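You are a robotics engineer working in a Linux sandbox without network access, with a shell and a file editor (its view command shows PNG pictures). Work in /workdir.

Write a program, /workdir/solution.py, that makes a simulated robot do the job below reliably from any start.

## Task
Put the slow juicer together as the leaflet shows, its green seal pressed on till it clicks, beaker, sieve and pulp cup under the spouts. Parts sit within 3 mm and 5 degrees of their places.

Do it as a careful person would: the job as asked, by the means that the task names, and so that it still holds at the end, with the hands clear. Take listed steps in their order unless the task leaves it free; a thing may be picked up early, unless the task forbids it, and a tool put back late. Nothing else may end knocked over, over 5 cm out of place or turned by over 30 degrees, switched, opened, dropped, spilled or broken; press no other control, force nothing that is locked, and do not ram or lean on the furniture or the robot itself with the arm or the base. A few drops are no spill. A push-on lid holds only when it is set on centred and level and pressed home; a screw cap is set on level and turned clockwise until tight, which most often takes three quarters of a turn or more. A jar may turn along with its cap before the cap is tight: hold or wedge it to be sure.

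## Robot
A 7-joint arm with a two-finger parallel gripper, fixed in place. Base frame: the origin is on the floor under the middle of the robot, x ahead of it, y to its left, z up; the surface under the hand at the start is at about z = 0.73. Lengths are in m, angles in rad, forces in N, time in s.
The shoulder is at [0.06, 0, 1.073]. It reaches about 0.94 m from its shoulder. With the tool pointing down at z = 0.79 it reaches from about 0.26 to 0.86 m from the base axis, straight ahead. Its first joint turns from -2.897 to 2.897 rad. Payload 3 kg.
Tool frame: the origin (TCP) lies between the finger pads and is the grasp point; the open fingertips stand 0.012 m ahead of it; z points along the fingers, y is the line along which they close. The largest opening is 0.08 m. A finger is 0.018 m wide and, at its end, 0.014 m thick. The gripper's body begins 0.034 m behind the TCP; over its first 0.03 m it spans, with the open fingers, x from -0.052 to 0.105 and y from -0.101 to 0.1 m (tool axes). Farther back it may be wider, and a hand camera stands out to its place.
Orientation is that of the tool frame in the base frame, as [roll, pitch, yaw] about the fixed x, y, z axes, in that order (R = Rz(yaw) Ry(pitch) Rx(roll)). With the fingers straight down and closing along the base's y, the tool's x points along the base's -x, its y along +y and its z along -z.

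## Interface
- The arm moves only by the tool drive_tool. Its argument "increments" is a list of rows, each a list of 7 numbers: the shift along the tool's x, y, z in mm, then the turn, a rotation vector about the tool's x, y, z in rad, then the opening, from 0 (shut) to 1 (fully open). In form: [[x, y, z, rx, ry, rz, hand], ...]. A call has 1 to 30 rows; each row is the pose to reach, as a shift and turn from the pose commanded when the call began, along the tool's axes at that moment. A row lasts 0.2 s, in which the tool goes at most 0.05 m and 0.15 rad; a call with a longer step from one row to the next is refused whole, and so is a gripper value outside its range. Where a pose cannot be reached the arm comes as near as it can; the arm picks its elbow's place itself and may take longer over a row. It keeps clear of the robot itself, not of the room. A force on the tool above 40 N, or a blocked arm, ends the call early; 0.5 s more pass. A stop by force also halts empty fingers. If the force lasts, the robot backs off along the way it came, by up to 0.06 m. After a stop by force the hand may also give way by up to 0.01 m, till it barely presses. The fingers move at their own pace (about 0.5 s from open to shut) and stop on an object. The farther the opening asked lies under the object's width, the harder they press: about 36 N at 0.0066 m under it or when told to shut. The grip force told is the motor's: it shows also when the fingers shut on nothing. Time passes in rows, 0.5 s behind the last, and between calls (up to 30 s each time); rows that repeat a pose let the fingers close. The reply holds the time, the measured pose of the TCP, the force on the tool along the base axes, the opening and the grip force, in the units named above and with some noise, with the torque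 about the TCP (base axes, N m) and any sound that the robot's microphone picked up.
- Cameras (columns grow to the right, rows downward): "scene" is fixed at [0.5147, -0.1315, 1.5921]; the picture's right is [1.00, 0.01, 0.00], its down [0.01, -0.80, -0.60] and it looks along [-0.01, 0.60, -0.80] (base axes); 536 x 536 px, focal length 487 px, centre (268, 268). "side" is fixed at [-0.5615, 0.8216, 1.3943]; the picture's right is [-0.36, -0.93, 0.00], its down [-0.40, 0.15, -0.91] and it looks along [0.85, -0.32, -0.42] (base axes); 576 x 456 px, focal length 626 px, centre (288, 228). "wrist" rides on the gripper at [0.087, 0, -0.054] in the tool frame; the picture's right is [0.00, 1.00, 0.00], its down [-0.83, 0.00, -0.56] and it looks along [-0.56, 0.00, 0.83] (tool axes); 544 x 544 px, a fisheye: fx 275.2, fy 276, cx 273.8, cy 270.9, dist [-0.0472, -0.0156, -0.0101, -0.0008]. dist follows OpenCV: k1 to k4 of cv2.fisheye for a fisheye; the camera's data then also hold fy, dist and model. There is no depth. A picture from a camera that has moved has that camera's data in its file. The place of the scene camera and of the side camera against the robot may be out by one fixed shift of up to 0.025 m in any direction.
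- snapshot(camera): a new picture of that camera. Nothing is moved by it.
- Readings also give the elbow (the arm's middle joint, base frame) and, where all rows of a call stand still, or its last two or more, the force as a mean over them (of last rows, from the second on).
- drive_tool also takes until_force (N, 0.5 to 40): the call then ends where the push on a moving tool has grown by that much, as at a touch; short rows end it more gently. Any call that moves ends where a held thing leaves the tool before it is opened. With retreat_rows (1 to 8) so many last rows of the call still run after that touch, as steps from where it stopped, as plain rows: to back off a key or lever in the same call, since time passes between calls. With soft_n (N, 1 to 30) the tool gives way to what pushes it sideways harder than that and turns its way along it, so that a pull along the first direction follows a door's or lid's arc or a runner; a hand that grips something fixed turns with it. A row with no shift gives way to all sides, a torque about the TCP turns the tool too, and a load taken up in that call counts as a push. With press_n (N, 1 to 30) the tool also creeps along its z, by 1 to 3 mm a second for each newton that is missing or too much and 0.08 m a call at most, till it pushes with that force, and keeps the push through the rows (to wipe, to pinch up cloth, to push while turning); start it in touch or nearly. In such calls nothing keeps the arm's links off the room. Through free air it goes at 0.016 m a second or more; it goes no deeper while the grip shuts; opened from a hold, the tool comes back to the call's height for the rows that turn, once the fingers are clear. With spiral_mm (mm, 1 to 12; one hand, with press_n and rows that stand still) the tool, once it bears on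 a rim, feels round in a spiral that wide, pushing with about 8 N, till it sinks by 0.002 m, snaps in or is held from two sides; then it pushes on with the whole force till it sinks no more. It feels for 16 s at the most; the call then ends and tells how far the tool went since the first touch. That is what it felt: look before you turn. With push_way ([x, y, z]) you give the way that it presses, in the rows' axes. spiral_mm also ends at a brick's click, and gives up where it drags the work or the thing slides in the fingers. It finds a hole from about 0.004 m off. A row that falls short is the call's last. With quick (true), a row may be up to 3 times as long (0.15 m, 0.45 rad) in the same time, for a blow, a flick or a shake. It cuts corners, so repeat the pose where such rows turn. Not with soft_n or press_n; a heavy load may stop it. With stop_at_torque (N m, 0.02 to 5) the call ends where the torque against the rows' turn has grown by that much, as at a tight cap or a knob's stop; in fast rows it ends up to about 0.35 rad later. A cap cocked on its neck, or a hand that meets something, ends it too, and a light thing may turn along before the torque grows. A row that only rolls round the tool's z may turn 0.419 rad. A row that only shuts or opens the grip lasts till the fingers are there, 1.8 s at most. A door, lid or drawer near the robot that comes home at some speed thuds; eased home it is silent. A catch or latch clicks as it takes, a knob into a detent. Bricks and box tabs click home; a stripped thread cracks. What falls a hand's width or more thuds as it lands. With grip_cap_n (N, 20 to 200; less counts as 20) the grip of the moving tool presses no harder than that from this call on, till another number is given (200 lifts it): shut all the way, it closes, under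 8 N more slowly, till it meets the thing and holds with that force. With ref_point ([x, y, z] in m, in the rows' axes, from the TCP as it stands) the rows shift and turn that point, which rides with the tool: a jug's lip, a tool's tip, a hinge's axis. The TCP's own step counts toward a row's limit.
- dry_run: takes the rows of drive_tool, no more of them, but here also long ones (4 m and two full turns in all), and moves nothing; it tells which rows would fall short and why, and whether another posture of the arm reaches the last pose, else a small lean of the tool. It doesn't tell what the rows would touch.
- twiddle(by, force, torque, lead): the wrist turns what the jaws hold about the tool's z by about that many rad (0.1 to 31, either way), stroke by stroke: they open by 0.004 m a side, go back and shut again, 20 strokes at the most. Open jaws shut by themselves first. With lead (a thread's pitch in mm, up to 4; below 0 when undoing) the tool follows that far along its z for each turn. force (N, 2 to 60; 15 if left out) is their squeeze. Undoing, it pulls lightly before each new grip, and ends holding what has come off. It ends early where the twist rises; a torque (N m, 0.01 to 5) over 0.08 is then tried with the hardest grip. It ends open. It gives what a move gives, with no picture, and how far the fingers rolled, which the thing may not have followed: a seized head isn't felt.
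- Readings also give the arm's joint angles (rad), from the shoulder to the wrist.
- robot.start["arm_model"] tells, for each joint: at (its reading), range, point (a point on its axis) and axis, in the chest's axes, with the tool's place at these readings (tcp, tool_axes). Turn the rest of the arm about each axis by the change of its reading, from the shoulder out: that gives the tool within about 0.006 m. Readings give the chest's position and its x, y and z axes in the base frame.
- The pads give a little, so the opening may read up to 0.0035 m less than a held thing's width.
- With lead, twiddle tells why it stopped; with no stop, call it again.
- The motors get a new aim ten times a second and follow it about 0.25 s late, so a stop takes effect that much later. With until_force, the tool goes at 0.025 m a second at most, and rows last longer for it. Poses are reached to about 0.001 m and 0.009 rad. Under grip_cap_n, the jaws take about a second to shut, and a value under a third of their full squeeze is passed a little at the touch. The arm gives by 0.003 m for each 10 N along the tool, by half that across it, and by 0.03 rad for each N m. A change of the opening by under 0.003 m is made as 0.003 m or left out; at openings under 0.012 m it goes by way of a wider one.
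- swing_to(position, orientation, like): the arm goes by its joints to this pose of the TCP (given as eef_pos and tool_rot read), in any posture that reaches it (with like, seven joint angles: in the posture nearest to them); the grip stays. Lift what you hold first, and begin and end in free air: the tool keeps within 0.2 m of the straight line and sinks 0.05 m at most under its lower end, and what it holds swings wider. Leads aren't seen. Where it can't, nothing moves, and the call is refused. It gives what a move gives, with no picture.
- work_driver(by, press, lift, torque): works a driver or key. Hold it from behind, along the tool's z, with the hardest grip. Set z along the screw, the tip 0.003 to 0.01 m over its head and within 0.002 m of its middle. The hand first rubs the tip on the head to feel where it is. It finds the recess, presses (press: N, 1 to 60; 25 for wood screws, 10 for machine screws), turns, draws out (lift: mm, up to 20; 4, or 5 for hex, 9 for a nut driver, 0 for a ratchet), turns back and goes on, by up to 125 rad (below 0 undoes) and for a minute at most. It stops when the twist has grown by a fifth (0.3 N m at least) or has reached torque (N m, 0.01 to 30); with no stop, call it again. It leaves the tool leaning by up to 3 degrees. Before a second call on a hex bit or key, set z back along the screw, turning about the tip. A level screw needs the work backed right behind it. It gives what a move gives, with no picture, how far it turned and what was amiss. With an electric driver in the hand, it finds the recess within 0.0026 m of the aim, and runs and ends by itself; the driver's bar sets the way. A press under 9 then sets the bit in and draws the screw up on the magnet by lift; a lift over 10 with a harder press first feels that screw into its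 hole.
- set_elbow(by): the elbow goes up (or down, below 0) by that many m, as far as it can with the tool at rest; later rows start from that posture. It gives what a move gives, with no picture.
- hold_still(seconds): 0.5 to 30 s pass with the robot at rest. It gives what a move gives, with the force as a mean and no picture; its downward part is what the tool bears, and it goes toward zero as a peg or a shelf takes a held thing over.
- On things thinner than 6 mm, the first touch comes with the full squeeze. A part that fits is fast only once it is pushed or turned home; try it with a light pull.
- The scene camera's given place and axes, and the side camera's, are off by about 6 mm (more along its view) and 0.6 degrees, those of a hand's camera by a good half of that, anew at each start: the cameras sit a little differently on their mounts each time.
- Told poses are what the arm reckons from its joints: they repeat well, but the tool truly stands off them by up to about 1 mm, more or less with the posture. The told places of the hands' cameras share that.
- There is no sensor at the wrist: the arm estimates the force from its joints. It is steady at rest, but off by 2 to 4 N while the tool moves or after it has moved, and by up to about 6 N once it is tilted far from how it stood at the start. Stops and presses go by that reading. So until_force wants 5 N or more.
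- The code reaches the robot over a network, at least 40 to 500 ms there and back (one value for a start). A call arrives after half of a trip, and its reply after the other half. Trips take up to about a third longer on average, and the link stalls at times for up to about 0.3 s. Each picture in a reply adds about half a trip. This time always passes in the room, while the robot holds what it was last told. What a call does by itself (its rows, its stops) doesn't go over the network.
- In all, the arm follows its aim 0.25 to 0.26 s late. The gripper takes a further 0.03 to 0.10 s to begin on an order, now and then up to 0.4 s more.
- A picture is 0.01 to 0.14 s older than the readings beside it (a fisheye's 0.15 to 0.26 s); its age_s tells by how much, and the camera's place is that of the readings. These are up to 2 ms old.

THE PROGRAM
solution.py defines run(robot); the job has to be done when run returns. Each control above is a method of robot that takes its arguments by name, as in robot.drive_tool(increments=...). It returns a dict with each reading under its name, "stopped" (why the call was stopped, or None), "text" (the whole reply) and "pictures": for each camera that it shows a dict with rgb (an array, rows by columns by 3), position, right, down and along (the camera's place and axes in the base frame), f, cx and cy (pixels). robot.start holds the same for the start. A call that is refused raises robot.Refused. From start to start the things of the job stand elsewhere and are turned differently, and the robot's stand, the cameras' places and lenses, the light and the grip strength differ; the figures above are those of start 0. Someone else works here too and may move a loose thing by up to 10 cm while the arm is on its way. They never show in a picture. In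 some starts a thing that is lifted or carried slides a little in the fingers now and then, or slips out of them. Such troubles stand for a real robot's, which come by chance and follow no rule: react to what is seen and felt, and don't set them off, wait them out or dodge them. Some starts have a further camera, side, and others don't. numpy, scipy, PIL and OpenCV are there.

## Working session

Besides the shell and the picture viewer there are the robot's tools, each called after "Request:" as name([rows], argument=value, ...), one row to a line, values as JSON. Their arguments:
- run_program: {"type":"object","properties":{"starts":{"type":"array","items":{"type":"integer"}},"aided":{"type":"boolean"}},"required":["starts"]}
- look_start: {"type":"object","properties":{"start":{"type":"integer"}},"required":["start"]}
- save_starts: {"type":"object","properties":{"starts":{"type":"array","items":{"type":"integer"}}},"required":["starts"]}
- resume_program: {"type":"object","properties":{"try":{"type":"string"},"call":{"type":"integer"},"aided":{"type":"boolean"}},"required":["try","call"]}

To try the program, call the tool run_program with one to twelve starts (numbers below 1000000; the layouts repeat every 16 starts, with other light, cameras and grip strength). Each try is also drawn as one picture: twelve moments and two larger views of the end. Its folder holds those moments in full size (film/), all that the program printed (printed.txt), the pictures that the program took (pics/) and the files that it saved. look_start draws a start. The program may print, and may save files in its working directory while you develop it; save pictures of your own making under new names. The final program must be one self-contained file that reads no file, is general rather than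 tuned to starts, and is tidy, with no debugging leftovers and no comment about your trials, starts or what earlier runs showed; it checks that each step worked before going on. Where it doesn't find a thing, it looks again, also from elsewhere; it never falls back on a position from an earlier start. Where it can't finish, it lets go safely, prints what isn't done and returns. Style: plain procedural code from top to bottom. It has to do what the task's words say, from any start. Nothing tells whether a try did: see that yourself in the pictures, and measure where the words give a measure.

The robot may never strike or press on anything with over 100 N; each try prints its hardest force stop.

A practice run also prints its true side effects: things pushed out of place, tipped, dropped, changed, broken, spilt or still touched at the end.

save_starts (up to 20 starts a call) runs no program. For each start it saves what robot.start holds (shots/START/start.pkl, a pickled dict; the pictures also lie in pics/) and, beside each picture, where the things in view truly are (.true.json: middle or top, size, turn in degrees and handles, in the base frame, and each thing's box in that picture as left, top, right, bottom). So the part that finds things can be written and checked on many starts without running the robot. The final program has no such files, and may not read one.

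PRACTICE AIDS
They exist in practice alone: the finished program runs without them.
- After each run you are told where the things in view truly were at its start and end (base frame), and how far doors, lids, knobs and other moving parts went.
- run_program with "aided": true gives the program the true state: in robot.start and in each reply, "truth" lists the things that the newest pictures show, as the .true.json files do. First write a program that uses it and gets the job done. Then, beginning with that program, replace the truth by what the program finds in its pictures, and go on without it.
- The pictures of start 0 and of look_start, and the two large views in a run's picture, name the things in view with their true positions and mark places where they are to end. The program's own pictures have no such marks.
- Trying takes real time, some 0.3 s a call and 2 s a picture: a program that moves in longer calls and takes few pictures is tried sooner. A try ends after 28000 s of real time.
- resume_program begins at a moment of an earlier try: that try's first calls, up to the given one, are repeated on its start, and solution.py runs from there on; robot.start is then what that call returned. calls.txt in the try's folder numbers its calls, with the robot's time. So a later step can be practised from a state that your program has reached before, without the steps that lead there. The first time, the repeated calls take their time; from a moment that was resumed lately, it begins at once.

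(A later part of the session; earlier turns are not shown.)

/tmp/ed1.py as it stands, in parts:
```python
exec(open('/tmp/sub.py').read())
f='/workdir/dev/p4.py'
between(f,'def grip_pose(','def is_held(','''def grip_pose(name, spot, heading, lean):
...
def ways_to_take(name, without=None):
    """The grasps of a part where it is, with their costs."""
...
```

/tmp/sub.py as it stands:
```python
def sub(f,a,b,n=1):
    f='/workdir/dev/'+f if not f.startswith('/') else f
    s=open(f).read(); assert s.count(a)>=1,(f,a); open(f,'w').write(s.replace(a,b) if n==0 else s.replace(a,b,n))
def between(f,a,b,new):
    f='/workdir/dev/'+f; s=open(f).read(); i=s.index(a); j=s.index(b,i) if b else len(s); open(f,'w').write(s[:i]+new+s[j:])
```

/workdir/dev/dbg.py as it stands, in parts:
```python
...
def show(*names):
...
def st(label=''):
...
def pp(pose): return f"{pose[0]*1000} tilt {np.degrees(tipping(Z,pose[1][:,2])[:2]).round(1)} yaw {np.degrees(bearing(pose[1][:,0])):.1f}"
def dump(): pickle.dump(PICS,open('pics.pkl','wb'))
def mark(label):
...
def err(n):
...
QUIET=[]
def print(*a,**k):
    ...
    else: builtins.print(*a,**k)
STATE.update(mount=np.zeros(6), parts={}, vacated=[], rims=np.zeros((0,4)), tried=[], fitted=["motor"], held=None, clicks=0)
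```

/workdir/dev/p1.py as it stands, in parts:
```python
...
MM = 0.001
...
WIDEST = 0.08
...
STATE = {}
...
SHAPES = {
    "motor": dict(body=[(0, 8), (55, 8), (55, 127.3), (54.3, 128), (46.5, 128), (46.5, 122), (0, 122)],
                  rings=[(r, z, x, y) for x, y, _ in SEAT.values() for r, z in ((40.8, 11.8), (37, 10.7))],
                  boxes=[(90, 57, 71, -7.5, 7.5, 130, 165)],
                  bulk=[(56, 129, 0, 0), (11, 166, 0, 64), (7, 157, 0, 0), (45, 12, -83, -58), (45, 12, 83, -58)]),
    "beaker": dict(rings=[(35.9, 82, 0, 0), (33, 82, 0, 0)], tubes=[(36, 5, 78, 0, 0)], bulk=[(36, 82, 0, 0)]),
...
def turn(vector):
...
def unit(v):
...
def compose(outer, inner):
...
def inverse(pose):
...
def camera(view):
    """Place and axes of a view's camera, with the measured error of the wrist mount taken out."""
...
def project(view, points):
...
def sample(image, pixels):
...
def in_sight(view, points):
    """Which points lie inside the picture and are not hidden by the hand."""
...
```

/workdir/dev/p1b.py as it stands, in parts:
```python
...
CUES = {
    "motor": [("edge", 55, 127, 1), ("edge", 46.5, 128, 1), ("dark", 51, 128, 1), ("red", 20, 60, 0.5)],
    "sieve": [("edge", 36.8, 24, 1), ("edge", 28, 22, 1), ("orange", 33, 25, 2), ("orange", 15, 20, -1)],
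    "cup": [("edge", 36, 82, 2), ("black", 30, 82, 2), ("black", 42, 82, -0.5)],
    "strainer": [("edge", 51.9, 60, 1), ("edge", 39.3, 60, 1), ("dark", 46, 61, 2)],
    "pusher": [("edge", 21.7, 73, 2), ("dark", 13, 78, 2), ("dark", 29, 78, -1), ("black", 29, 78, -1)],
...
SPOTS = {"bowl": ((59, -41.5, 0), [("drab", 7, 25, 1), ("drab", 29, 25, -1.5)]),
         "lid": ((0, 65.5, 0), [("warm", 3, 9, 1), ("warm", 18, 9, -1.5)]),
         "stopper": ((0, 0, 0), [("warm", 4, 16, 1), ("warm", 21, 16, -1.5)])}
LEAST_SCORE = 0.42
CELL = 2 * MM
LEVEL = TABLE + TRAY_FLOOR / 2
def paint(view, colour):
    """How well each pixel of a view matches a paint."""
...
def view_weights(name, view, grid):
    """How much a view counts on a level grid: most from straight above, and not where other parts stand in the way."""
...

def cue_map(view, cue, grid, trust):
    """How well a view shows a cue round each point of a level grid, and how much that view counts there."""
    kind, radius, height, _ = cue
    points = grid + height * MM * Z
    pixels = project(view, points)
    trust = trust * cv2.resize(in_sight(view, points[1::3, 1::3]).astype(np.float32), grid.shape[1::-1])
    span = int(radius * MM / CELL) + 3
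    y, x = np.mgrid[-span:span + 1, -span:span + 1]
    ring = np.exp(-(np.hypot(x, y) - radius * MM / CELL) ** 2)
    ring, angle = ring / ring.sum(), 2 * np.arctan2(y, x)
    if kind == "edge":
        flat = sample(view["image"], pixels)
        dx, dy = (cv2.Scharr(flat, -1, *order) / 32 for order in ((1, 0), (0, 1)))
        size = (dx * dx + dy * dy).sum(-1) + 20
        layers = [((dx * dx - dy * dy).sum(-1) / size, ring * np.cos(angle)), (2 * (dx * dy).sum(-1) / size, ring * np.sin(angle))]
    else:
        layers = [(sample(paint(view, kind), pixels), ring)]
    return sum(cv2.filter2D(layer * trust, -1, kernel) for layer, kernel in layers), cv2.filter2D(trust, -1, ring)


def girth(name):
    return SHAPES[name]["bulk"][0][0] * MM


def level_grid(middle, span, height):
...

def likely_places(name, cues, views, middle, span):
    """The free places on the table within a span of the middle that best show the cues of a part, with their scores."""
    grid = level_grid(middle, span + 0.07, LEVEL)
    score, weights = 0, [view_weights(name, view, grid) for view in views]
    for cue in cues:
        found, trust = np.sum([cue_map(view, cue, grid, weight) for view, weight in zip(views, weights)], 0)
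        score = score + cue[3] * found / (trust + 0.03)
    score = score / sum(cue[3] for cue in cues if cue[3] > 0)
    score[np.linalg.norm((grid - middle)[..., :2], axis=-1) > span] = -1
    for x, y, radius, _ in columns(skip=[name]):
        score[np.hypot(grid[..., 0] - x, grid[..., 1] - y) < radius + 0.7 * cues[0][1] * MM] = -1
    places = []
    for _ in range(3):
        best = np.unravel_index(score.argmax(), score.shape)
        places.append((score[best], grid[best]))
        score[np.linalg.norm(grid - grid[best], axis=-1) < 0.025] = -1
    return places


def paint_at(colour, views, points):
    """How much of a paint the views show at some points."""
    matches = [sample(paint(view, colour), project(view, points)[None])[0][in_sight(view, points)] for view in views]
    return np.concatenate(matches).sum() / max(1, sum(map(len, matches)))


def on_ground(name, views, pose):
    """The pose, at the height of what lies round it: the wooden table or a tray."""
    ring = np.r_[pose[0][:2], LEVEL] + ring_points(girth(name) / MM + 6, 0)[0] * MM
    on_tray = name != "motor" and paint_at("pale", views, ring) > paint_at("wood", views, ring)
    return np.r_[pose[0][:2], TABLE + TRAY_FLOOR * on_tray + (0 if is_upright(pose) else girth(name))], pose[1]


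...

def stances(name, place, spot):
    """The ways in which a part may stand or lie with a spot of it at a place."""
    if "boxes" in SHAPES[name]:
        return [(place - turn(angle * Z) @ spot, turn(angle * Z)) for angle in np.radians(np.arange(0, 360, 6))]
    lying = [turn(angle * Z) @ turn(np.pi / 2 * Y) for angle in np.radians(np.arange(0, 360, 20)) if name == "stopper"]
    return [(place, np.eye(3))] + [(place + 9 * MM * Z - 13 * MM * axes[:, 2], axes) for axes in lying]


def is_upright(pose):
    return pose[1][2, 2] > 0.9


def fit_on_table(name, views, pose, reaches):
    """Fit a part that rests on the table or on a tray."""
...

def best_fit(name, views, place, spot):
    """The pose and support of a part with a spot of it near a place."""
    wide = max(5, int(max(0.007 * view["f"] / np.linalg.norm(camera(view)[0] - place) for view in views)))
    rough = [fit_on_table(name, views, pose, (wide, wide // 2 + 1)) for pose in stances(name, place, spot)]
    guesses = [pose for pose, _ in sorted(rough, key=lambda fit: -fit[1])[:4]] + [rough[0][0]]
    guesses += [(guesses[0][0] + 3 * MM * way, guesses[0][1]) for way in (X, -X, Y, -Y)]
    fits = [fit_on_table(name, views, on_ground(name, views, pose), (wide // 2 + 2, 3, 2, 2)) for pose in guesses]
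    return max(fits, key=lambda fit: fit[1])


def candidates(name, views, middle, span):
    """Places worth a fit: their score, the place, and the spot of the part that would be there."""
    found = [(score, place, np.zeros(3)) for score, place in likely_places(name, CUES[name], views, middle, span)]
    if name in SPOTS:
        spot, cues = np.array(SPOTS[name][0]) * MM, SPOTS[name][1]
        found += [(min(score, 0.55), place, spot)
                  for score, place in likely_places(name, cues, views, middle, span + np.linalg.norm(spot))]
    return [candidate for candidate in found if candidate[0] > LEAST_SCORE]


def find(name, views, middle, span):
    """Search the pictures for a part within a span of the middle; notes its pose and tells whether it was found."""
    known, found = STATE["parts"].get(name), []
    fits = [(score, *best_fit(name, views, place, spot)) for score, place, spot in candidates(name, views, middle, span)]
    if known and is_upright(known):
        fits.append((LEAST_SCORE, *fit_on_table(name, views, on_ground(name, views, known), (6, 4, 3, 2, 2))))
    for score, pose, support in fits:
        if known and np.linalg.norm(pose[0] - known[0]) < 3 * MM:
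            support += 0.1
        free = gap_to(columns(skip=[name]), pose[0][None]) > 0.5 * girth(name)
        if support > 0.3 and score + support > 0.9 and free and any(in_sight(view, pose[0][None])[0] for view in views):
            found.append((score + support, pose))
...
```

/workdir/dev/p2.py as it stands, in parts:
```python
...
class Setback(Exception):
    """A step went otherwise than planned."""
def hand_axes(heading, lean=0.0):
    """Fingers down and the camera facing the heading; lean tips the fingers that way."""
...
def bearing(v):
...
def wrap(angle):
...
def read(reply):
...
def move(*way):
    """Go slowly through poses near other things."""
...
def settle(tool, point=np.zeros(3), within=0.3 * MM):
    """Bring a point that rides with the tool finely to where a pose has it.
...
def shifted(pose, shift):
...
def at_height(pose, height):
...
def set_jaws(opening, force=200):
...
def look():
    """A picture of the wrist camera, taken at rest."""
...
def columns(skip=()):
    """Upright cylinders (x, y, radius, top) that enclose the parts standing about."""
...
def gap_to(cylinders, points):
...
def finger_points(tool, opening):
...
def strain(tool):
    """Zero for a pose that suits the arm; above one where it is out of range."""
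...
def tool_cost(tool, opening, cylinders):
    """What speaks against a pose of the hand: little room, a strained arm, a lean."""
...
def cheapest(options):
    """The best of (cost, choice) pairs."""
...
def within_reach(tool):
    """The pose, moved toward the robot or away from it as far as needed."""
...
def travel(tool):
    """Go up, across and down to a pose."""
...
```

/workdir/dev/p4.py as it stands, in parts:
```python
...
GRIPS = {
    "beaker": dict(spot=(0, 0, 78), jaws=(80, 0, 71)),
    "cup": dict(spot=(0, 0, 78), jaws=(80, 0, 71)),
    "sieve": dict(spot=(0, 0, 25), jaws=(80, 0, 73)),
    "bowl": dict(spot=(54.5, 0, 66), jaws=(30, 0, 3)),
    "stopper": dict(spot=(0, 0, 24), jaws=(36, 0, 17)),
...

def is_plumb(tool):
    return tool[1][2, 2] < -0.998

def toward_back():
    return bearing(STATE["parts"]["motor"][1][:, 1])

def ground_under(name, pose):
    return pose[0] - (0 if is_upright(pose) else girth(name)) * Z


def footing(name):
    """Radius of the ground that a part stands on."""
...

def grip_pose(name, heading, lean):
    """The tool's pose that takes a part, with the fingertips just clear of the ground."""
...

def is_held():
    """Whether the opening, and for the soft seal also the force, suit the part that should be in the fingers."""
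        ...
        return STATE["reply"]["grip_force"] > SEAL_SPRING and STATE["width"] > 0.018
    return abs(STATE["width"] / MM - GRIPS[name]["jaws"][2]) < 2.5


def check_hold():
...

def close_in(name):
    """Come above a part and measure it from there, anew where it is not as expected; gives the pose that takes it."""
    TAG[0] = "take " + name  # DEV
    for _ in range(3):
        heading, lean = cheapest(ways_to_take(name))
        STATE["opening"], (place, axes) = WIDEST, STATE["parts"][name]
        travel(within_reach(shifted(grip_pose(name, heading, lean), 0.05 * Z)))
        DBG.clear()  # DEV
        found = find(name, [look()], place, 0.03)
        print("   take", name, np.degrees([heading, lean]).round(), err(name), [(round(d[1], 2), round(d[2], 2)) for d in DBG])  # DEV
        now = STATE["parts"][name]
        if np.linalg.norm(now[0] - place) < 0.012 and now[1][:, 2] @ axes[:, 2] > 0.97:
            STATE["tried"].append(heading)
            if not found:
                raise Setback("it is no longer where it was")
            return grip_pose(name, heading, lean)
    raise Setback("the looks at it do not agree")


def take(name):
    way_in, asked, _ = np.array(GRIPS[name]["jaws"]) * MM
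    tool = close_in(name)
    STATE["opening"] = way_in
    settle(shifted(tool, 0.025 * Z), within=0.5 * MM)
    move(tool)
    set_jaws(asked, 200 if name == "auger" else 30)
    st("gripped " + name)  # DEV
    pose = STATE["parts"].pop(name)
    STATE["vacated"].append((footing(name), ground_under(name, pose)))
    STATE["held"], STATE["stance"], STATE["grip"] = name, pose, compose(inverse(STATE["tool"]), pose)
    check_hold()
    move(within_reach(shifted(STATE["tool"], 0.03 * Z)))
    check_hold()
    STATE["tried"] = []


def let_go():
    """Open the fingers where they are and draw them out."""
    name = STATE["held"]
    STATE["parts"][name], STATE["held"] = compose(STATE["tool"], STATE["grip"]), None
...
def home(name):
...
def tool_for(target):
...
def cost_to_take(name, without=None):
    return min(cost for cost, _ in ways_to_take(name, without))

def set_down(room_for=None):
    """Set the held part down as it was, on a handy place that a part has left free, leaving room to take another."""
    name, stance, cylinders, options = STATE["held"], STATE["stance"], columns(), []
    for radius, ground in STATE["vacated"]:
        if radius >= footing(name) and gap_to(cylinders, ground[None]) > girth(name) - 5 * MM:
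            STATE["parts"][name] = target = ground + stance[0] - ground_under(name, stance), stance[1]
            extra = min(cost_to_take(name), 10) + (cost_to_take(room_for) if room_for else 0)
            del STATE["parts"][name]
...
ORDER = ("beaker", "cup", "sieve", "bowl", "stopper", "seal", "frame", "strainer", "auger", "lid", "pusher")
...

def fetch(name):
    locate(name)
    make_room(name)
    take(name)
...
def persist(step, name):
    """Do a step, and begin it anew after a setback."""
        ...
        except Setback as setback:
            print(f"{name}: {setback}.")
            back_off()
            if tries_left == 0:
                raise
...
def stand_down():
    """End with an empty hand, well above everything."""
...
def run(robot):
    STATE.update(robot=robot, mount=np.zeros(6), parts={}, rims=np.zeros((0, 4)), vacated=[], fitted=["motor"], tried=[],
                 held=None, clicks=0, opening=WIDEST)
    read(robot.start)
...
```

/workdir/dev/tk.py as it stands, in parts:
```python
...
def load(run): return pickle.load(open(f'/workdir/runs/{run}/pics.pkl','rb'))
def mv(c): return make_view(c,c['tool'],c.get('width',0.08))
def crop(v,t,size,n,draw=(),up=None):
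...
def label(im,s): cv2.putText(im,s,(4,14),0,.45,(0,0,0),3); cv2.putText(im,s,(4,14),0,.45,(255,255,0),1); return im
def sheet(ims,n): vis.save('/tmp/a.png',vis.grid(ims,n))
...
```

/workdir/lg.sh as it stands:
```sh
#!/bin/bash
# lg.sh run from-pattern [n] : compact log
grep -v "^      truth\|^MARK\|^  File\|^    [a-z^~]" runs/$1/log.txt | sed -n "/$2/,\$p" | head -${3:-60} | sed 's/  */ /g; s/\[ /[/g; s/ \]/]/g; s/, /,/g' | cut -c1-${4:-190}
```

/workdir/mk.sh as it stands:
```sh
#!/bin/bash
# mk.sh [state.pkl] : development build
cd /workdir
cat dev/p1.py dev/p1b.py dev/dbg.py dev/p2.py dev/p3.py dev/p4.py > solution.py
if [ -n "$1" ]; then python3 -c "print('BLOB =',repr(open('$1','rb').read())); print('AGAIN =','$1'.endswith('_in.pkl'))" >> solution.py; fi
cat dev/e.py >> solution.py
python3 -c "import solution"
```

```bash
cd /workdir; sed -i "s|^f='/workdir/dev/p4.py'|f='p4.py'|" /tmp/ed1.py; python3 /tmp/ed1.py; ./mk.sh; cat > /tmp/t41.py <<'E'
exec(open('/workdir/dev/tk.py').read())
import time
for run in ('062_start94','062_start81'):
    P=load(run)
    c=P[-1]
    STATE.update(pickle.load(open(f'/workdir/runs/{run}/state_sieve.pkl','rb'))[0])
    ims=[]
    for c in P[-14:]:
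        if c['name'].startswith(('take','locate')):
            STATE['mount']=c['mount']; v=mv(c); T={t['name']:t for t in c['truth']}
            if 'spout stopper' in T:
                t=T['spout stopper']; ims.append(label(crop(v,np.array(t['centre']),0.25,300),c['name']))
    print(run,[(t['name'],t['centre'],t['yaw'],t['tilt'],t['foot_top_z']) for t in c['truth'] if t['name'] in('spout stopper','juicer bowl')])
    STATE['parts']=dict(c['parts']); STATE['tried']=[]
    for n in ('bowl','stopper'):
        if run[-1]=='1' and n=='bowl': continue
        t0=time.time(); w=sorted(ways_to_take(n),key=lambda o:o[0])[:4]; print(n,pp(STATE['parts'][n]),round(time.time()-t0,2),[(round(float(a),1),b[0].round(),np.degrees(b[1:]).round()) for a,b in w])
    ALL=globals().get('ALL',[])+ims[-4:]
sheet(ALL,4)
E
python3 /tmp/t41.py
```

```text
062_start94 [('juicer bowl', [0.237, 0.366, 0.776], -31.0, 2, [0.731, 0.82]), ('spout stopper', [0.193, 0.271, 0.743], -43.0, 90, [0.731, 0.755])]
bowl [233.03 364.03 734.16] tilt [-0. -0.] yaw -28.4 0.12 [(0.3, array([ 39., -39.,  66.]), array([17.,  0.])), (0.4, array([ 27., -47.,  66.]), array([2., 0.])), (0.5, array([ 14., -53.,  66.]), array([-13.,   0.])), (0.5, array([ 39., -39.,  66.]), array([-163.,    0.]))]
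stopper [195.56 273.56 734.  ] tilt [0. 0.] yaw 0.0 1.41 [(2.4, array([ 0.,  0., 24.]), array([243.,  -9.])), (2.4, array([ 0.,  0., 24.]), array([240.,  -9.])), (2.4, array([ 0.,  0., 24.]), array([246., -12.])), (2.4, array([ 0.,  0., 24.]), array([243., -12.]))]
062_start81 [('juicer bowl', [0.547, 0.405, 0.892], -45.0, 0, [0.852, 0.932]), ('spout stopper', [0.376, 0.46, 0.743], 9.0, 90, [0.733, 0.753])]
stopper [375.87 458.12 734.  ] tilt [ 0. -0.] yaw -0.0 1.31 [(3.1, array([ 0.,  0., 24.]), array([186., -42.])), (3.1, array([ 0.,  0., 24.]), array([186., -39.])), (3.2, array([ 0.,  0., 24.]), array([183., -45.])), (3.3, array([ 0.,  0., 24.]), array([183., -48.]))]
```

View /tmp/a.png

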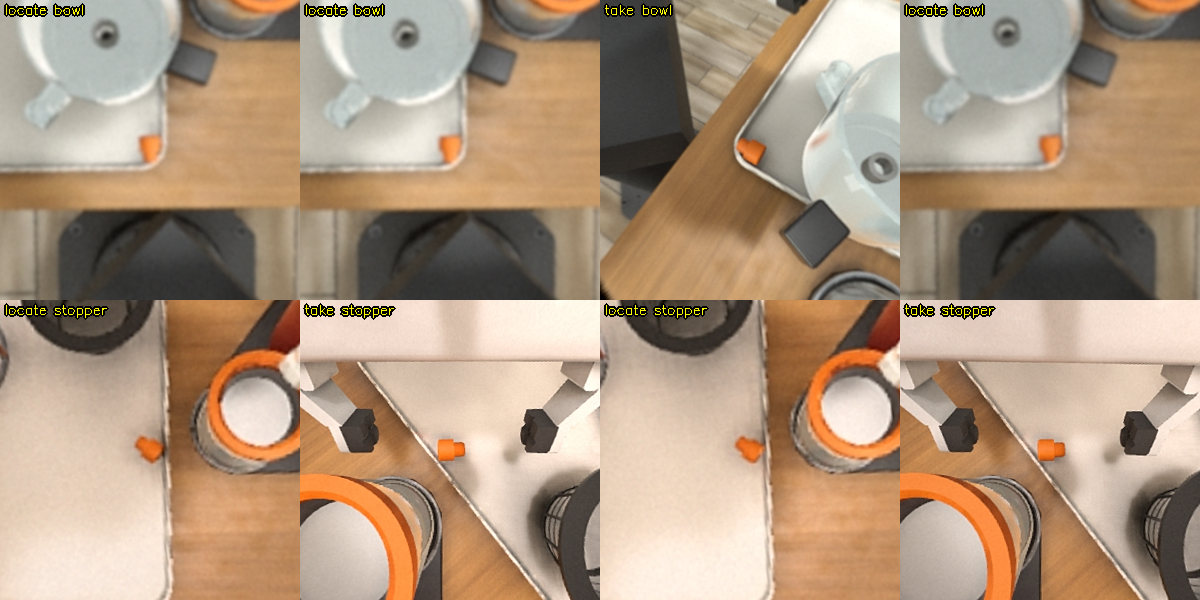

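```bash
cd /workdir; cat > /tmp/ed2.py <<'E'
exec(open('/tmp/sub.py').read())
f='p4.py'
between(f,'def is_plumb(','def toward_back(','')
between(f,'def ground_under(','def footing(','''def ground_under(name, pose):
    return pose[0] - (0 if is_upright(pose) else LYING[name][0] * MM) * Z


''')
between(f,'def grip_pose(','def is_held(','''def tip_depth(lean):
    """How far the fingertips reach below the TCP, in mm."""
    return 12 * np.cos(lean) + 9 * abs(np.sin(lean))


def grip_pose(name, grasp):
    """The tool's pose for a grasp of a part, with the fingertips just clear of the ground."""
    (spot, heading, lean, _), pose = grasp, STATE["parts"][name]
    tool = pose[0] + pose[1] @ spot * MM, hand_axes(heading, lean)
    return at_height(tool, max(tool[0][2], ground_under(name, pose)[2] + (2 + tip_depth(lean)) * MM))


def grasps(name):
    """The ways to hold a part: the spot, the hand's heading and lean, and whether the part can be fitted when so held.
    A fallen part is held aslant, to be turned upright; the stopper can also be plucked from over a tray's rim."""
    spot, axes = np.array(GRIPS[name]["spot"], float), STATE["parts"][name][1]
    leans = np.radians([0, -10, 10, -20, 20])
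    if not is_upright(STATE["parts"][name]):
        small = name == "stopper"
        aslant = [(spot, bearing(-np.sign(lean) * axes[:, 2]), np.radians(lean), small) for lean in (-48, -40, -32, 20 if small else 32)]
        return aslant + [(13 * Z + (0.7 + tip_depth(lean)) * axes[2], heading, lean, False)
                         for heading in HEADINGS for lean in np.radians(np.arange(-48, 22, 6)) if small]
    if name == "bowl":
        return [(turn(angle * Z) @ spot, bearing(axes[:, 0]) + angle + side * np.pi / 2, lean, True)
                for angle in np.radians(np.arange(-225, 46, 15)) for side in (1, -1) for lean in leans]
    headings = HEADINGS
    if name in ("seal", "stopper"):
        headings, leans = np.radians(np.arange(0, 360, 3)), np.radians(np.arange(-48, 22, 3))
    return [(spot, heading, lean, lean == 0 or name not in ("seal", "auger")) for heading in headings for lean in leans]


def ways_to_take(name, without=None):
    """The grasps of a part for which there is room, with their costs."""
    way_in, _, width = GRIPS[name]["jaws"]
    cylinders, opening, pose = columns(skip=[name, without]), max(way_in, width) * MM, STATE["parts"][name]
    liked = bearing(pose[1][:, 1]) if "boxes" in SHAPES[name] else toward_back()
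    options = []
    for grasp in grasps(name):
        (spot, heading, _, final), tool = grasp, grip_pose(name, grasp)
        cost = tool_cost(tool, opening, cylinders)
        if np.isfinite(cost):
            cost += 0.1 * abs(wrap(heading - liked)) + 0.005 * np.linalg.norm(spot - GRIPS[name]["spot"])
            cost += 0 if final else 2 if is_upright(pose) else 4
            fingers = np.vstack([finger_points(tool, gap * MM) for gap in (way_in, width)])
            cost += 6 * np.clip(1 - gap_to(STATE["rims"], fingers) / (5 * MM), 0, 1)
            cost += sum(np.cos(heading - tried) ** 8 for tried in STATE["tried"])
            if "boxes" in SHAPES[name]:
                cost += min(2 * strain(compose(home(name), compose(inverse(pose), tool))), 3) ** 2
            options.append((cost, grasp))
    return options


''')
sub(f,'''    return abs(STATE["width"] / MM - GRIPS[name]["jaws"][2]) < 2.5
''','''    return abs(STATE["width"] / MM - GRIPS[name]["jaws"][2]) < (2.5 if STATE["final"] else 10)
''')
between(f,'def close_in(','def let_go(','''def close_in(name):
    """Come above a part and measure it from there, anew where it is not as expected; gives the grasp."""
    TAG[0] = "take " + name  # DEV
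    for _ in range(3):
        grasp = cheapest(ways_to_take(name))
        STATE["opening"], (place, axes) = WIDEST, STATE["parts"][name]
        travel(within_reach(shifted(grip_pose(name, grasp), 0.05 * Z)))
        DBG.clear()  # DEV
        found = find(name, [look()], place, 0.03)
        print("   take", name, grasp[0].round(), np.degrees(grasp[1:3]).round(), grasp[3], err(name), [(round(d[1], 2), round(d[2], 2)) for d in DBG])  # DEV
        now = STATE["parts"][name]
        if np.linalg.norm(now[0] - place) < 0.012 and now[1][:, 2] @ axes[:, 2] > 0.99:
            STATE["tried"].append(grasp[1])
            if not found:
                raise Setback("it is no longer where it was")
            return grasp
    raise Setback("the looks at it do not agree")


def take(name):
    way_in, asked, _ = np.array(GRIPS[name]["jaws"]) * MM
    grasp = close_in(name)
    tool, STATE["opening"], STATE["final"] = grip_pose(name, grasp), way_in, grasp[3]
    settle(shifted(tool, 0.025 * Z), within=0.5 * MM)
    move(tool)
    set_jaws(asked, 200 if name == "auger" else 30)
    st("gripped " + name)  # DEV
    pose = STATE["parts"].pop(name)
    if is_upright(pose):
        STATE["vacated"].append((footing(name), pose[0]))
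    STATE["stance"] = (pose[0] - ground_under(name, pose), pose[1]) if is_upright(pose) or name == "stopper" else (0 * Z, np.eye(3))
    STATE["held"], STATE["grip"] = name, compose(inverse(STATE["tool"]), pose)
    check_hold()
    move(within_reach(shifted(STATE["tool"], 0.03 * Z)))
    check_hold()
    STATE["tried"] = []


''')
sub(f,'return min(cost for cost, _ in ways_to_take(name, without))','return min((cost for cost, _ in ways_to_take(name, without)), default=np.inf)')
sub(f,'''    """Set the held part down as it was, on a handy place that a part has left free, leaving room to take another."""''','''    """Set the held part down on a handy place that a part has left free, leaving room to take another."""''')
sub(f,'''        if radius >= footing(name) and gap_to(cylinders, ground[None]) > girth(name) - 5 * MM:
            STATE["parts"][name] = target = ground + stance[0] - ground_under(name, stance), stance[1]
''','''        if radius >= (footing(name) if is_upright(stance) else 0.03) and gap_to(cylinders, ground[None]) > girth(name) - 5 * MM:
            STATE["parts"][name] = target = shifted(stance, ground)
''')
sub(f,'''    take(name)
    if name in ("seal", "auger") and not is_plumb(STATE["tool"]):
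        set_down()
        take(name)
''','''    for _ in range(3):
        take(name)
        if STATE["final"]:
            return
        set_down()
    raise Setback("it cannot be held as it has to be")
''')
sub(f,'''def fetch(name):
''','''def fetch(name):
    """Take a part so that it can be fitted; where it lies badly for that, set it down elsewhere first."""
''')
sub(f,'''            print(f"{name}: {setback}.")
''','''            print(f"{name}: {setback}.")
            STATE["upset"] = True
''')
sub(f,'held=None, clicks=0, opening=WIDEST)','held=None, clicks=0, upset=False, opening=WIDEST)')
sub('dbg.py','held=None, clicks=0)','held=None, clicks=0, upset=False, final=True)')

f='p1b.py'
sub(f,'LEAST_SCORE = 0.42\n','''# A fallen part: the height of its foot's middle, the slope of its axis in degrees, its paint, and its side (radius, height).
LYING = {"stopper": (8.8, 0, "orange", [(6, 0), (6, 8), (8.8, 8), (8.8, 22)]),
         "beaker": (36, 0, "plain", [(36, 0), (36, 82)]), "cup": (36, 0, "black", [(36, 0), (36, 82)]),
         "pusher": (16.8, 4.3, "drab", [(17, 0), (17, 65.5), (21.7, 65.5), (21.7, 78)]),
         "auger": (28, -14, "pale", [(29, 0), (29, 7), (11, 62), (10, 73)])}
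LEAST_SCORE = 0.42
''')
between(f,'def cue_map(','def girth(','''def edge_layers(dx, dy):
    """Gradients as two layers that tell the direction of an edge, whichever side of it is the brighter."""
    return np.array([dx * dx - dy * dy, 2 * dx * dy])


def layers_of(kind, views, weights, points):
    """What the views show of edges or of a paint on a level grid, and how much they count there."""
    total, count = 0, 0
    for view, weight in zip(views, weights):
        pixels = project(view, points)
        trust = weight * cv2.resize(in_sight(view, points[1::3, 1::3]).astype(np.float32), points.shape[1::-1])
        if kind == "edge":
            dx, dy = (cv2.Scharr(sample(view["image"], pixels), -1, *order) / 32 for order in ((1, 0), (0, 1)))
            layers = edge_layers(dx, dy).sum(-1) / ((dx * dx + dy * dy).sum(-1) + 20)
        else:
            layers = sample(paint(view, kind), pixels)[None]
        total, count = total + layers * trust, count + trust
    return total, count


def match(layers, count, kernels):
    """How well a pattern shows round each point of a grid."""
    size = np.linalg.norm(kernels, axis=0)
    found = sum(cv2.filter2D(layer, -1, kernel / size.sum()) for layer, kernel in zip(layers, kernels))
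    return found / (cv2.filter2D(count, -1, size / size.sum()) + 0.03)


def ring_kernels(kind, radius):
    span = int(radius * MM / CELL) + 3
    y, x = np.mgrid[-span:span + 1, -span:span + 1]
    ring, angle = np.exp(-(np.hypot(x, y) - radius * MM / CELL) ** 2), np.arctan2(y, x)
    return ring * edge_layers(np.cos(angle), np.sin(angle)) if kind == "edge" else ring[None]


''')
between(f,'def likely_places(','def paint_at(','''def peaks(name, score, grid, span, radius):
    """The cells of the three best free places in a grid of scores, with their scores."""
    score[np.linalg.norm(grid - grid.mean((0, 1)), axis=-1) > span] = -1
    for x, y, other, _ in columns(skip=[name]):
        score[np.hypot(grid[..., 0] - x, grid[..., 1] - y) < other + 0.7 * radius] = -1
    found = []
    for _ in range(3):
        best = np.unravel_index(score.argmax(), score.shape)
        found.append((score[best], best))
        score[np.linalg.norm(grid - grid[best], axis=-1) < 0.025] = -1
    return found


def likely_places(name, cues, views, middle, span):
    """The free places on the table within a span of the middle that best show the cues of a part, with their scores."""
    grid = level_grid(middle, span + 0.07, LEVEL)
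    weights = [view_weights(name, view, grid) for view in views]
    score = sum(share * match(*layers_of(kind, views, weights, grid + height * MM * Z), ring_kernels(kind, radius))
                for kind, radius, height, share in cues) / sum(max(cue[3], 0) for cue in cues)
    return [(value, grid[cell]) for value, cell in peaks(name, score, grid, span, cues[0][1] * MM)]


def lying_pose(name, middle, angle):
    """The pose of a fallen part with its middle over a place and its top toward a bearing."""
    height, slope, _, side = LYING[name]
    axes = turn(angle * Z) @ turn(np.radians(90 - slope) * Y)
    return np.r_[(middle - side[-1][1] / 2 * MM * axes[:, 2])[:2], LEVEL + height * MM], axes


def likely_falls(name, views, middle, span):
    """The poses on the table that best show the silhouette of a fallen part, with their scores."""
    height, _, colour, side = LYING[name]
    grid = level_grid(middle, span + 0.12, LEVEL)
    weights = [view_weights(name, view, grid) for view in views]
    edges, paints = (layers_of(kind, views, weights, grid + height * MM * Z) for kind in ("edge", colour))
    corners = np.array([(z - side[-1][1] / 2, way * r) for way in (1, -1) for r, z in side[::way]]) * MM / CELL
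    angles, scores = np.radians(np.arange(0, 360, 10)), []
    for angle in angles:
        polygon = np.round(16 * (32 + corners @ turn(-angle * Z)[:2, :2])).astype(np.int32)
        inside = cv2.GaussianBlur(cv2.fillPoly(np.zeros((65, 65), np.float32), [polygon], 1, shift=4), (0, 0), 1)
        scores.append(0.7 * match(*edges, edge_layers(*np.gradient(inside)[::-1])) + 0.3 * match(*paints, inside[None]))
    return [(value, lying_pose(name, grid[cell], angles[np.argmax(scores, 0)[cell]] + flip))
            for value, cell in peaks(name, np.max(scores, 0), grid, span + 0.045, girth(name)) for flip in (0, np.pi)]


''')
sub(f,'(0 if is_upright(pose) else girth(name))], pose[1]','(0 if is_upright(pose) else LYING[name][0] * MM)], pose[1]')
between(f,'def stances(','def is_upright(','''def stances(name, place, spot):
    """The ways in which a part may stand or lie with a spot of it at a place."""
    if "boxes" in SHAPES[name]:
        return [(place - turn(angle * Z) @ spot, turn(angle * Z)) for angle in np.radians(np.arange(0, 360, 6))]
    lying = [lying_pose(name, place, angle) for angle in np.radians(np.arange(0, 360, 20)) if name == "stopper"]
    return [(place, np.eye(3))] + lying


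''')
sub(f,'''def best_fit(name, views, place, spot):
    """The pose and support of a part with a spot of it near a place."""
    wide = max(5, int(max(0.007 * view["f"] / np.linalg.norm(camera(view)[0] - place) for view in views)))
    rough = [fit_on_table(name, views, pose, (wide, wide // 2 + 1)) for pose in stances(name, place, spot)]
''','''def best_fit(name, views, poses):
    """The pose and support of a part that is near one of some poses."""
    wide = max(5, int(max(0.007 * view["f"] / np.linalg.norm(camera(view)[0] - poses[0][0]) for view in views)))
    rough = [fit_on_table(name, views, pose, (wide, wide // 2 + 1)) for pose in poses]
''')
between(f,'def candidates(','def find(','''def candidates(name, views, middle, span):
    """What is worth a fit: scores, each with the poses that it suggests. After a setback, parts may have fallen over."""
    found = [(score, stances(name, place, 0 * Z)) for score, place in likely_places(name, CUES[name], views, middle, span)]
    if name in SPOTS:
        spot, cues = np.array(SPOTS[name][0]) * MM, SPOTS[name][1]
        found += [(min(score, 0.55), stances(name, place, spot))
                  for score, place in likely_places(name, cues, views, middle, span + np.linalg.norm(spot))]
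    if name in LYING and STATE["upset"]:
        found += [(score, [pose]) for score, pose in likely_falls(name, views, middle, span)]
    return [candidate for candidate in found if candidate[0] > LEAST_SCORE]


''')
sub(f,'''    fits = [(score, *best_fit(name, views, place, spot)) for score, place, spot in candidates(name, views, middle, span)]
    if known and is_upright(known):
''','''    fits = [(score, *best_fit(name, views, poses)) for score, poses in candidates(name, views, middle, span)]
    if known and (is_upright(known) or name in LYING):
''')
E
python3 /tmp/ed2.py; ./mk.sh; cat /tmp/t20.py; grep -n "likely_places\|cue_map\|best_fit\|is_plumb" dev/p*.py | grep -v _old
```

```text
exec(open('/workdir/dev/tk.py').read())
# true vs false merits over survey sets, locate and take views
def evalone(n,vs,mid,span):
    DBG.clear(); tp=true_pose(n); keepp=STATE['parts'].get(n); ok=find(n,vs,mid,span)
    tr=[d for d in DBG if np.linalg.norm((d[3]-tp[0])[:2])<.02]; fa=[d for d in DBG if np.linalg.norm((d[3]-tp[0])[:2])>=.03]
    P=STATE['parts'].get(n); e=np.linalg.norm((P[0]+(0 if is_upright(P) else .011)*P[1][:,2]-tp[0])[:2])*1000 if ok else -1
    if ok and n in('bowl','lid') and abs(np.degrees(turn_between(tp[1],STATE['parts'][n][1])[2]))>3: e+=100
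    STATE['parts'][n]=tp
    return max([(d[1]+d[2],d[1],d[2]) for d in tr],default=(0,0,0)),max([(d[1]+d[2],d[1],d[2]) for d in fa if d[2]>.25],default=(0,0,0)),e
names=sys.argv[2:]; lo=int(sys.argv[1]); res={n:[] for n in names}; sets={}
def others(n):
    STATE['parts']={k:true_pose(k) for k in list(CUES)[:list(CUES).index(n)] if NAMES[k] in TRUTH}
for r,c in pics(lo,["survey","locate","take"],48):
    if c['name']=='survey':
        sets.setdefault(r,[]).append(c)
        if len(sets[r])==3:
            for q in sets[r]:
                for t in q['truth'] or []: TRUTH[t['name']]=t
            vs=[mv(q) for q in sets[r]]
            for n in names:
                if NAMES[n] in TRUTH: others(n); res[n].append((r[4:]+'S',*evalone(n,vs,c['parts']['motor'][0],.6)))
        continue
    t=c['name'].split()[1]; v=None
    for n in names:
        if NAMES[n] not in TRUTH or TRUTH[NAMES[n]]['foot_top_z'][0]>.7365 or t not in c['parts']: continue
        p=true_pose(n)[0]
        if n==t or (c['name'][0]=='l' and np.linalg.norm(p-c['parts'][t][0])<.25):
            if (r,c['name'],n) in sets: continue
            sets[r,c['name'],n]=1; v=v or mv(c); STATE['parts']=dict(c['parts'])
            res[n].append((r[4:]+(c['name'][0].upper() if n==t else 'n'),*evalone(n,[v],p,.03 if c['name'][0]=='t' else .13)))
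for n,o in res.items():
    o.sort(key=lambda x:x[1][0]); own=[x for x in o if x[0][-1]!='n']; nb=[x for x in o if x[0][-1]=='n']
    print(n,len(own),'low:',' '.join(f"{a}:{t[1]:.2f}+{t[2]:.2f}({e:.0f})" for a,t,f,e in own[:7]),'| med',round(own[len(own)//2][1][0],2))
    print('    neighbours',len(nb),' '.join(f"{a}:{t[1]:.2f}+{t[2]:.2f}({e:.0f})" for a,t,f,e in nb[:5]))
    print('    false:',' '.join(f"{a}:{f[1]:.2f}+{f[2]:.2f}" for a,t,f,e in sorted(o,key=lambda x:-x[2][0])[:5]),' wrong:',[(a,round(e)) for a,t,f,e in o if e>7])
dev/p1b.py:119:def likely_places(name, cues, views, middle, span):
dev/p1b.py:202:def best_fit(name, views, poses):
dev/p1b.py:214:    found = [(score, stances(name, place, 0 * Z)) for score, place in likely_places(name, CUES[name], views, middle, span)]
dev/p1b.py:218:                  for score, place in likely_places(name, cues, views, middle, span + np.linalg.norm(spot))]
dev/p1b.py:227:    fits = [(score, *best_fit(name, views, poses)) for score, poses in candidates(name, views, middle, span)]
dev/p3.py:41:    guesses = [place for score, place in likely_places(name, CUES[name], [scene], 0.4 * X, 0.7) if score > 0.52]
```

```bash
cd /workdir; cat > dev/e_fall.py <<'E'


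def run(robot):
    QUIET.append(open('log.txt','w'))
    STATE.update(robot=robot, opening=WIDEST)
    read(robot.start)
    rng=np.random.default_rng(int(abs(robot.start['eef_pos'][0])*1e5))
    out=[]
    try:
        persist(find_motor, "motor")
        persist(survey, [name for name in CUES if name in ORDER])
        for name in ("beaker","cup","pusher","auger"):
            STATE["upset"]=False
            fetch(name)
            foot,axes=STATE["parts"]["motor"]
            opts=[]
            for k in range(300):
                mid=foot+axes@(rng.uniform(-.35,.35),rng.uniform(-.22,.2),0)
                pose=lying_pose(name,mid,rng.uniform(0,7))
                pose=(pose[0]+0.012*Z, turn(np.radians(20)*unit(np.cross(pose[1][:,2],Z)))@pose[1])
                if gap_to(columns(),mid[None])<0.075: continue
                for spin in HEADINGS[::3]:
                    t=tool_for((pose[0],pose[1]@turn(spin*Z)))
                    if abs(t[1][2,1])<0.3 and np.isfinite(tool_cost(t,WIDEST,columns())) and strain(t)<.5: opts.append(t)
                if opts: break
            travel(opts[0]); let_go(); STATE["upset"]=True
            print("KNOCKED",name,STATE['reply']['time'])
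            mark(name+"_fallen")
            try:
                persist(fetch,name); set_down(); out.append(name+" ok")
            except Setback as s: out.append(f"{name} {s}")
            look(); show(name)
        stand_down()
    except Exception as e:
        print(traceback.format_exc()); out.append(repr(e))
    finally:
        dump(); builtins.print(out)
E
cp dev/e_fall.py dev/e.py; ./mk.sh
```

```text
(no output)
```

Request:
run_program(starts=[13,40,84], aided=true)

```text
start 13: the program ran to its end; ended at 241 s after 117 calls; force stops 0; side effects: sj beaker is still touched; picture: runs/064_start13/film.png
truly, at the start (base frame, m): juicer motor middle [0.427, 0.357, 0.812], turned -45.0 degrees; juicer bowl middle [0.147, 0.486, 0.774], turned -45.0 degrees; wiper frame middle [0.207, 0.606, 0.762], turned -45.0 degrees; juicer strainer middle [0.322, 0.54, 0.765], turned -45.0 degrees; auger middle [0.581, 0.021, 0.771], turned -45.0 degrees; chute lid middle [0.5, 0.123, 0.781], turned -45.0 degrees; fruit pusher middle [0.713, 0.153, 0.773], turned -172.0 degrees; spout stopper middle [0.181, 0.346, 0.745], turned 173.0 degrees; juice beaker middle [0.568, 0.224, 0.775], turned -45.0 degrees; pulp cup middle [0.646, 0.093, 0.775], turned -147.0 degrees; froth sieve middle [0.67, 0.27, 0.747], turned 41.0 degrees; green seal middle [0.346, 0.717, 0.734], turned 33.0 degrees; left draining tray middle [0.224, 0.532, 0.736], turned -45.0 degrees; right draining tray middle [0.603, 0.153, 0.736], turned -45.0 degrees; juicer leaflet middle [0.761, 0.651, 1.033], turned -46.0 degrees
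truly, at the end (base frame, m): juicer motor middle [0.427, 0.357, 0.812], turned -45.0 degrees; juicer bowl middle [0.147, 0.486, 0.774], turned -45.0 degrees; wiper frame middle [0.207, 0.606, 0.762], turned -45.0 degrees; juicer strainer middle [0.322, 0.54, 0.765], turned -45.0 degrees; auger middle [0.581, 0.02, 0.771], turned -45.0 degrees; chute lid middle [0.5, 0.123, 0.781], turned -45.0 degrees; fruit pusher middle [0.713, 0.153, 0.773], turned -172.0 degrees; spout stopper middle [0.181, 0.346, 0.745], turned 173.0 degrees; juice beaker middle [0.091, 0.501, 1.062], turned 4.0 degrees; pulp cup middle [0.646, 0.093, 0.775], turned -147.0 degrees; froth sieve middle [0.67, 0.27, 0.747], turned 41.0 degrees; green seal middle [0.346, 0.717, 0.734], turned 33.0 degrees; left draining tray middle [0.224, 0.532, 0.736], turned -45.0 degrees
truly, parts that move: coffee mill drawer slides from 0 (shut) to 70 (open) mm: -0 at the start, -0 to -0 on the way, -0 at the end
['beaker there is no room for the hand', "Setback('it was not found')"]

start 40: the program ran to its end; ended at 301 s after 126 calls; force stops 0; side effects: none; picture: runs/064_start40/film.png
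truly, at the start (base frame, m): juicer motor middle [0.534, 0.392, 0.812], turned -45.0 degrees; juicer bowl middle [0.253, 0.521, 0.774], turned -45.0 degrees; wiper frame middle [0.313, 0.641, 0.762], turned -45.0 degrees; juicer strainer middle [0.429, 0.576, 0.765], turned -45.0 degrees; auger middle [0.687, 0.056, 0.771], turned -45.0 degrees; chute lid middle [0.606, 0.159, 0.781], turned -45.0 degrees; fruit pusher middle [0.849, 0.212, 0.773], turned -45.0 degrees; spout stopper middle [0.322, 0.333, 0.741], turned 51.0 degrees; juice beaker middle [0.674, 0.26, 0.775], turned -45.0 degrees; pulp cup middle [0.752, 0.117, 0.775], turned 24.0 degrees; froth sieve middle [0.778, 0.293, 0.747], turned -45.0 degrees; green seal middle [0.39, 0.727, 0.738], turned -9.0 degrees; left draining tray middle [0.33, 0.568, 0.736], turned -45.0 degrees
truly, at the end (base frame, m): juicer motor middle [0.534, 0.392, 0.812], turned -45.0 degrees; juicer bowl middle [0.253, 0.521, 0.774], turned -45.0 degrees; wiper frame middle [0.313, 0.641, 0.762], turned -45.0 degrees; juicer strainer middle [0.429, 0.576, 0.765], turned -45.0 degrees; auger middle [0.687, 0.056, 0.771], turned -45.0 degrees; chute lid middle [0.606, 0.159, 0.781], turned -45.0 degrees; fruit pusher middle [0.849, 0.212, 0.773], turned -45.0 degrees; spout stopper middle [0.322, 0.333, 0.741], turned 51.0 degrees; juice beaker middle [0.405, 0.263, 0.765], turned 85.0 degrees; pulp cup middle [0.77, 0.179, 0.775], turned 25.0 degrees; froth sieve middle [0.778, 0.293, 0.747], turned -45.0 degrees; green seal middle [0.39, 0.727, 0.738], turned -9.0 degrees; right draining tray middle [0.709, 0.189, 0.736], turned -45.0 degrees
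['beaker it is no longer where it was', "Setback('it is no longer where it was')"]

start 84: the program ran to its end; ended at 283 s after 127 calls; force stops 0; side effects: sj cup is still touched; picture: runs/064_start84/film.png
truly, at the start (base frame, m): juicer motor middle [0.498, 0.427, 0.812], turned -45.0 degrees; juicer bowl middle [0.217, 0.556, 0.774], turned -45.0 degrees; wiper frame middle [0.278, 0.677, 0.762], turned -45.0 degrees; juicer strainer middle [0.393, 0.611, 0.765], turned -45.0 degrees; auger middle [0.651, 0.091, 0.771], turned -45.0 degrees; chute lid middle [0.57, 0.194, 0.781], turned -45.0 degrees; fruit pusher middle [0.813, 0.247, 0.773], turned -45.0 degrees; spout stopper middle [0.252, 0.428, 0.745], turned -93.0 degrees; juice beaker middle [0.639, 0.295, 0.775], turned -45.0 degrees; pulp cup middle [0.703, 0.161, 0.775], turned -140.0 degrees; froth sieve middle [0.742, 0.328, 0.747], turned -45.0 degrees; green seal middle [0.438, 0.783, 0.734], turned -138.0 degrees; left draining tray middle [0.295, 0.603, 0.736], turned -45.0 degrees
truly, at the end (base frame, m): juicer motor middle [0.498, 0.427, 0.812], turned -45.0 degrees; juicer bowl middle [0.217, 0.556, 0.774], turned -45.0 degrees; wiper frame middle [0.278, 0.677, 0.762], turned -45.0 degrees; juicer strainer middle [0.393, 0.611, 0.765], turned -45.0 degrees; auger middle [0.651, 0.091, 0.771], turned -45.0 degrees; chute lid middle [0.57, 0.194, 0.781], turned -45.0 degrees; fruit pusher middle [0.813, 0.247, 0.773], turned -45.0 degrees; spout stopper middle [0.252, 0.428, 0.745], turned -93.0 degrees; juice beaker middle [0.421, 0.267, 0.765], turned 56.0 degrees; pulp cup middle [0.702, 0.162, 0.804], turned -140.0 degrees; froth sieve middle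 [0.742, 0.328, 0.747], turned -45.0 degrees; green seal middle [0.438, 0.783, 0.734], turned -138.0 degrees; right draining tray middle [0.674, 0.224, 0.736], turned -45.0 degrees; linen board middle [0.805, 0.341, 0.444], turned -45.0 degrees
['beaker it is no longer where it was', "IndexError('list index out of range')"]
```

```bash
cd /workdir; for s in 13 40 84; do echo == $s; ./lg.sh 064_start$s "KNOCKED" 22 200; done
```

```text
== 13
KNOCKED beaker 141.2
 LOCATE beaker True [24. -101. -11.] err [20.4 -36.7 55.] LYING [(0.48,0.35),(0.65,0.6),(0.65,0.45),(0.44,0.65),(0.44,0.26),(0.42,0.16)]
beaker: there is no room for the hand.
 LOCATE beaker True [-41. 69. -4.] err [-21. 32.4 51.] LYING [(0.42,0.38),(0.77,0.66),(0.77,0.92),(0.46,0.36),(0.45,0.38),(0.45,0.17),(0.42,0.65)]
 take beaker [0. 0. 78.] [-58. -32.] False err [-19.2 36.6 55.] LYING [(0.57,0.22),(0.57,0.35),(0.42,0.36)]
 gripped beaker t 181.1 p [0.6187,0.36,0.77] F [1.1,-1.1,2.2] w 0.0704 31.1
beaker: there is no room for the hand.
 LOCATE cup False [0. 0. 0.] err [0.4 0.7 -0.] [(0.42,0.31)]
 LOCATE pusher False [0. 0. 0.] err [1.1 -0.2 -0.] [(0.42,0.19)]
 LOCATE auger False [0. 0. 0.] err [1.1 0.1 -0.] [(0.42,0.2)]
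 NOT FOUND ['cup']
Traceback (most recent call last):
<run_path>.Setback: it was not found

== 40
KNOCKED beaker 151.8
 LOCATE beaker True [-32. 31. -15.] err [41.5 -4.9 51.] LYING [(0.51,0.32),(0.77,0.65),(0.77,0.78),(0.54,0.73),(0.54,0.17),(0.52,0.43),(0.42,0.16)]
 take beaker [0. 0. 78.] [-5. 32.] False err [41.5 -4.9 51.] LYING [(0.42,0.25)]
beaker: it is no longer where it was.
 take beaker [0. 0. 78.] [-5. 32.] False err [41.3 -5. 51.] LYING [(0.42,0.23)]
beaker: it is no longer where it was.
 take beaker [0. 0. 78.] [-5. 32.] False err [41.3 -4.6 51.] LYING [(0.42,0.19)]
beaker: it is no longer where it was.
 take beaker [0. 0. 78.] [-5. 32.] False err [41.4 -4.7 51.] LYING [(0.42,0.2)]
beaker: it is no longer where it was.
 take beaker [0. 0. 78.] [-5. 32.] False err [41.3 -4.6 51.] LYING [(0.42,0.21)]
beaker: it is no longer where it was.
 take cup [0. 0. 78.] [60. 0.] True err [-17.8 -61.2 -0.] [(0.42,0.24)]
Traceback (most recent call last):
<run_path>.Setback: it is no longer where it was

== 84
KNOCKED beaker 140.4
 LOCATE beaker True [-69. 82. -14.] err [-34.6 23.1 51.] LYING [(0.44,0.4),(0.74,0.56),(0.74,0.67),(0.6,0.33),(0.6,0.32),(0.59,0.33),(0.59,0.3),(0.42,0.14)]
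 take beaker [0. 0. 78.] [-34. -32.] False err [-34.6 23.1 51.] LYING [(0.55,0.17),(0.55,0.31),(0.53,0.29),(0.53,0.32),(0.46,0.16),(0.46,0.19),(0.42,0.22)]
beaker: it is no longer where it was.
 take beaker [0. 0. 78.] [-34. -32.] False err [-34.9 23.9 51.] LYING [(0.55,0.15),(0.55,0.3),(0.52,0.3),(0.52,0.26),(0.46,0.14),(0.46,0.19),(0.42,0.26)]
beaker: it is no longer where it was.
 take beaker [0. 0. 78.] [-34. -32.] False err [-34.9 24.1 51.] LYING [(0.56,0.16),(0.56,0.31),(0.52,0.3),(0.52,0.3),(0.47,0.16),(0.47,0.2),(0.42,0.25)]
beaker: it is no longer where it was.
 take beaker [0. 0. 78.] [-34. -32.] False err [-35.3 23.8 51.] LYING [(0.56,0.15),(0.56,0.3),(0.54,0.29),(0.54,0.32),(0.46,0.16),(0.46,0.2),(0.42,0.26)]
beaker: it is no longer where it was.
 take beaker [0. 0. 78.] [-34. -32.] False err [-34.8 24. 51.] LYING [(0.56,0.18),(0.56,0.29),(0.52,0.3),(0.52,0.32),(0.46,0.16),(0.46,0.2),(0.42,0.24)]
beaker: it is no longer where it was.
 take cup [0. 0. 78.] [50. 0.] True err [-0.6 0.6 -0.2] [(0.85,0.77),(0.42,0.74)]
 gripped cup t 280.1 p [0.702,0.1616,0.8121] F [0.6,0.6,0.2] w 0.0707 25.3
Traceback (most recent call last):
IndexError: list index out of range
```

```bash
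cd /workdir; cat > /tmp/t42.py <<'E'
exec(open('/workdir/dev/tk.py').read())
ims=[]
for run in ('064_start13','064_start40','064_start84'):
    P=load(run); seen=set()
    for i,c in enumerate(P):
        T={t['name']:t for t in c['truth'] or []}
        t=T.get('juice beaker')
        if t and t['tilt']>60 and c['name'] not in seen and c['name'].endswith('beaker') and 'beaker' in c['parts']:
            if not c['name'].startswith('take') and is_upright(c['parts']['beaker']) is False and 0: continue
            seen.add(c['name']); STATE['mount']=c['mount']; v=mv(c)
            nxt=[q for q in P[i+1:] if 'beaker' in q['parts']]
            pose=nxt[0]['parts']['beaker'] if nxt else c['parts']['beaker']
            ims.append(label(crop(v,np.array(t['centre']),0.2,380,[(SHAPES['beaker'],pose)]),run[4:]+c['name']))
            print(run,c['name'],t['centre'],t['yaw'],t['tilt'],t['foot_top_z'],pp(pose))
sheet(ims,3)
E
python3 /tmp/t42.py
```

```text
064_start13 locate beaker [0.599, 0.391, 0.765] -149.0 90 [0.715, 0.815] [619.45 354.34 769.99] tilt [-77.6 -45.6] yaw -59.2
064_start13 take beaker [0.599, 0.391, 0.765] -149.0 90 [0.715, 0.815] [578.01 423.44 765.99] tilt [76.4 47.5] yaw -57.7
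064_start40 locate beaker [0.405, 0.263, 0.765] 85.0 90 [0.715, 0.815] [446.5  258.07 766.01] tilt [ -7.3 -89.7] yaw 1.5
064_start40 take beaker [0.405, 0.263, 0.765] 85.0 90 [0.715, 0.815] [446.5  258.07 766.01] tilt [ -7.3 -89.7] yaw 1.5
064_start84 locate beaker [0.421, 0.267, 0.765] 56.0 90 [0.715, 0.815] [386.38 290.08 765.99] tilt [50.6 74.4] yaw -36.1
064_start84 take beaker [0.421, 0.267, 0.765] 56.0 90 [0.715, 0.815] [386.38 290.08 765.99] tilt [50.6 74.4] yaw -36.1
```

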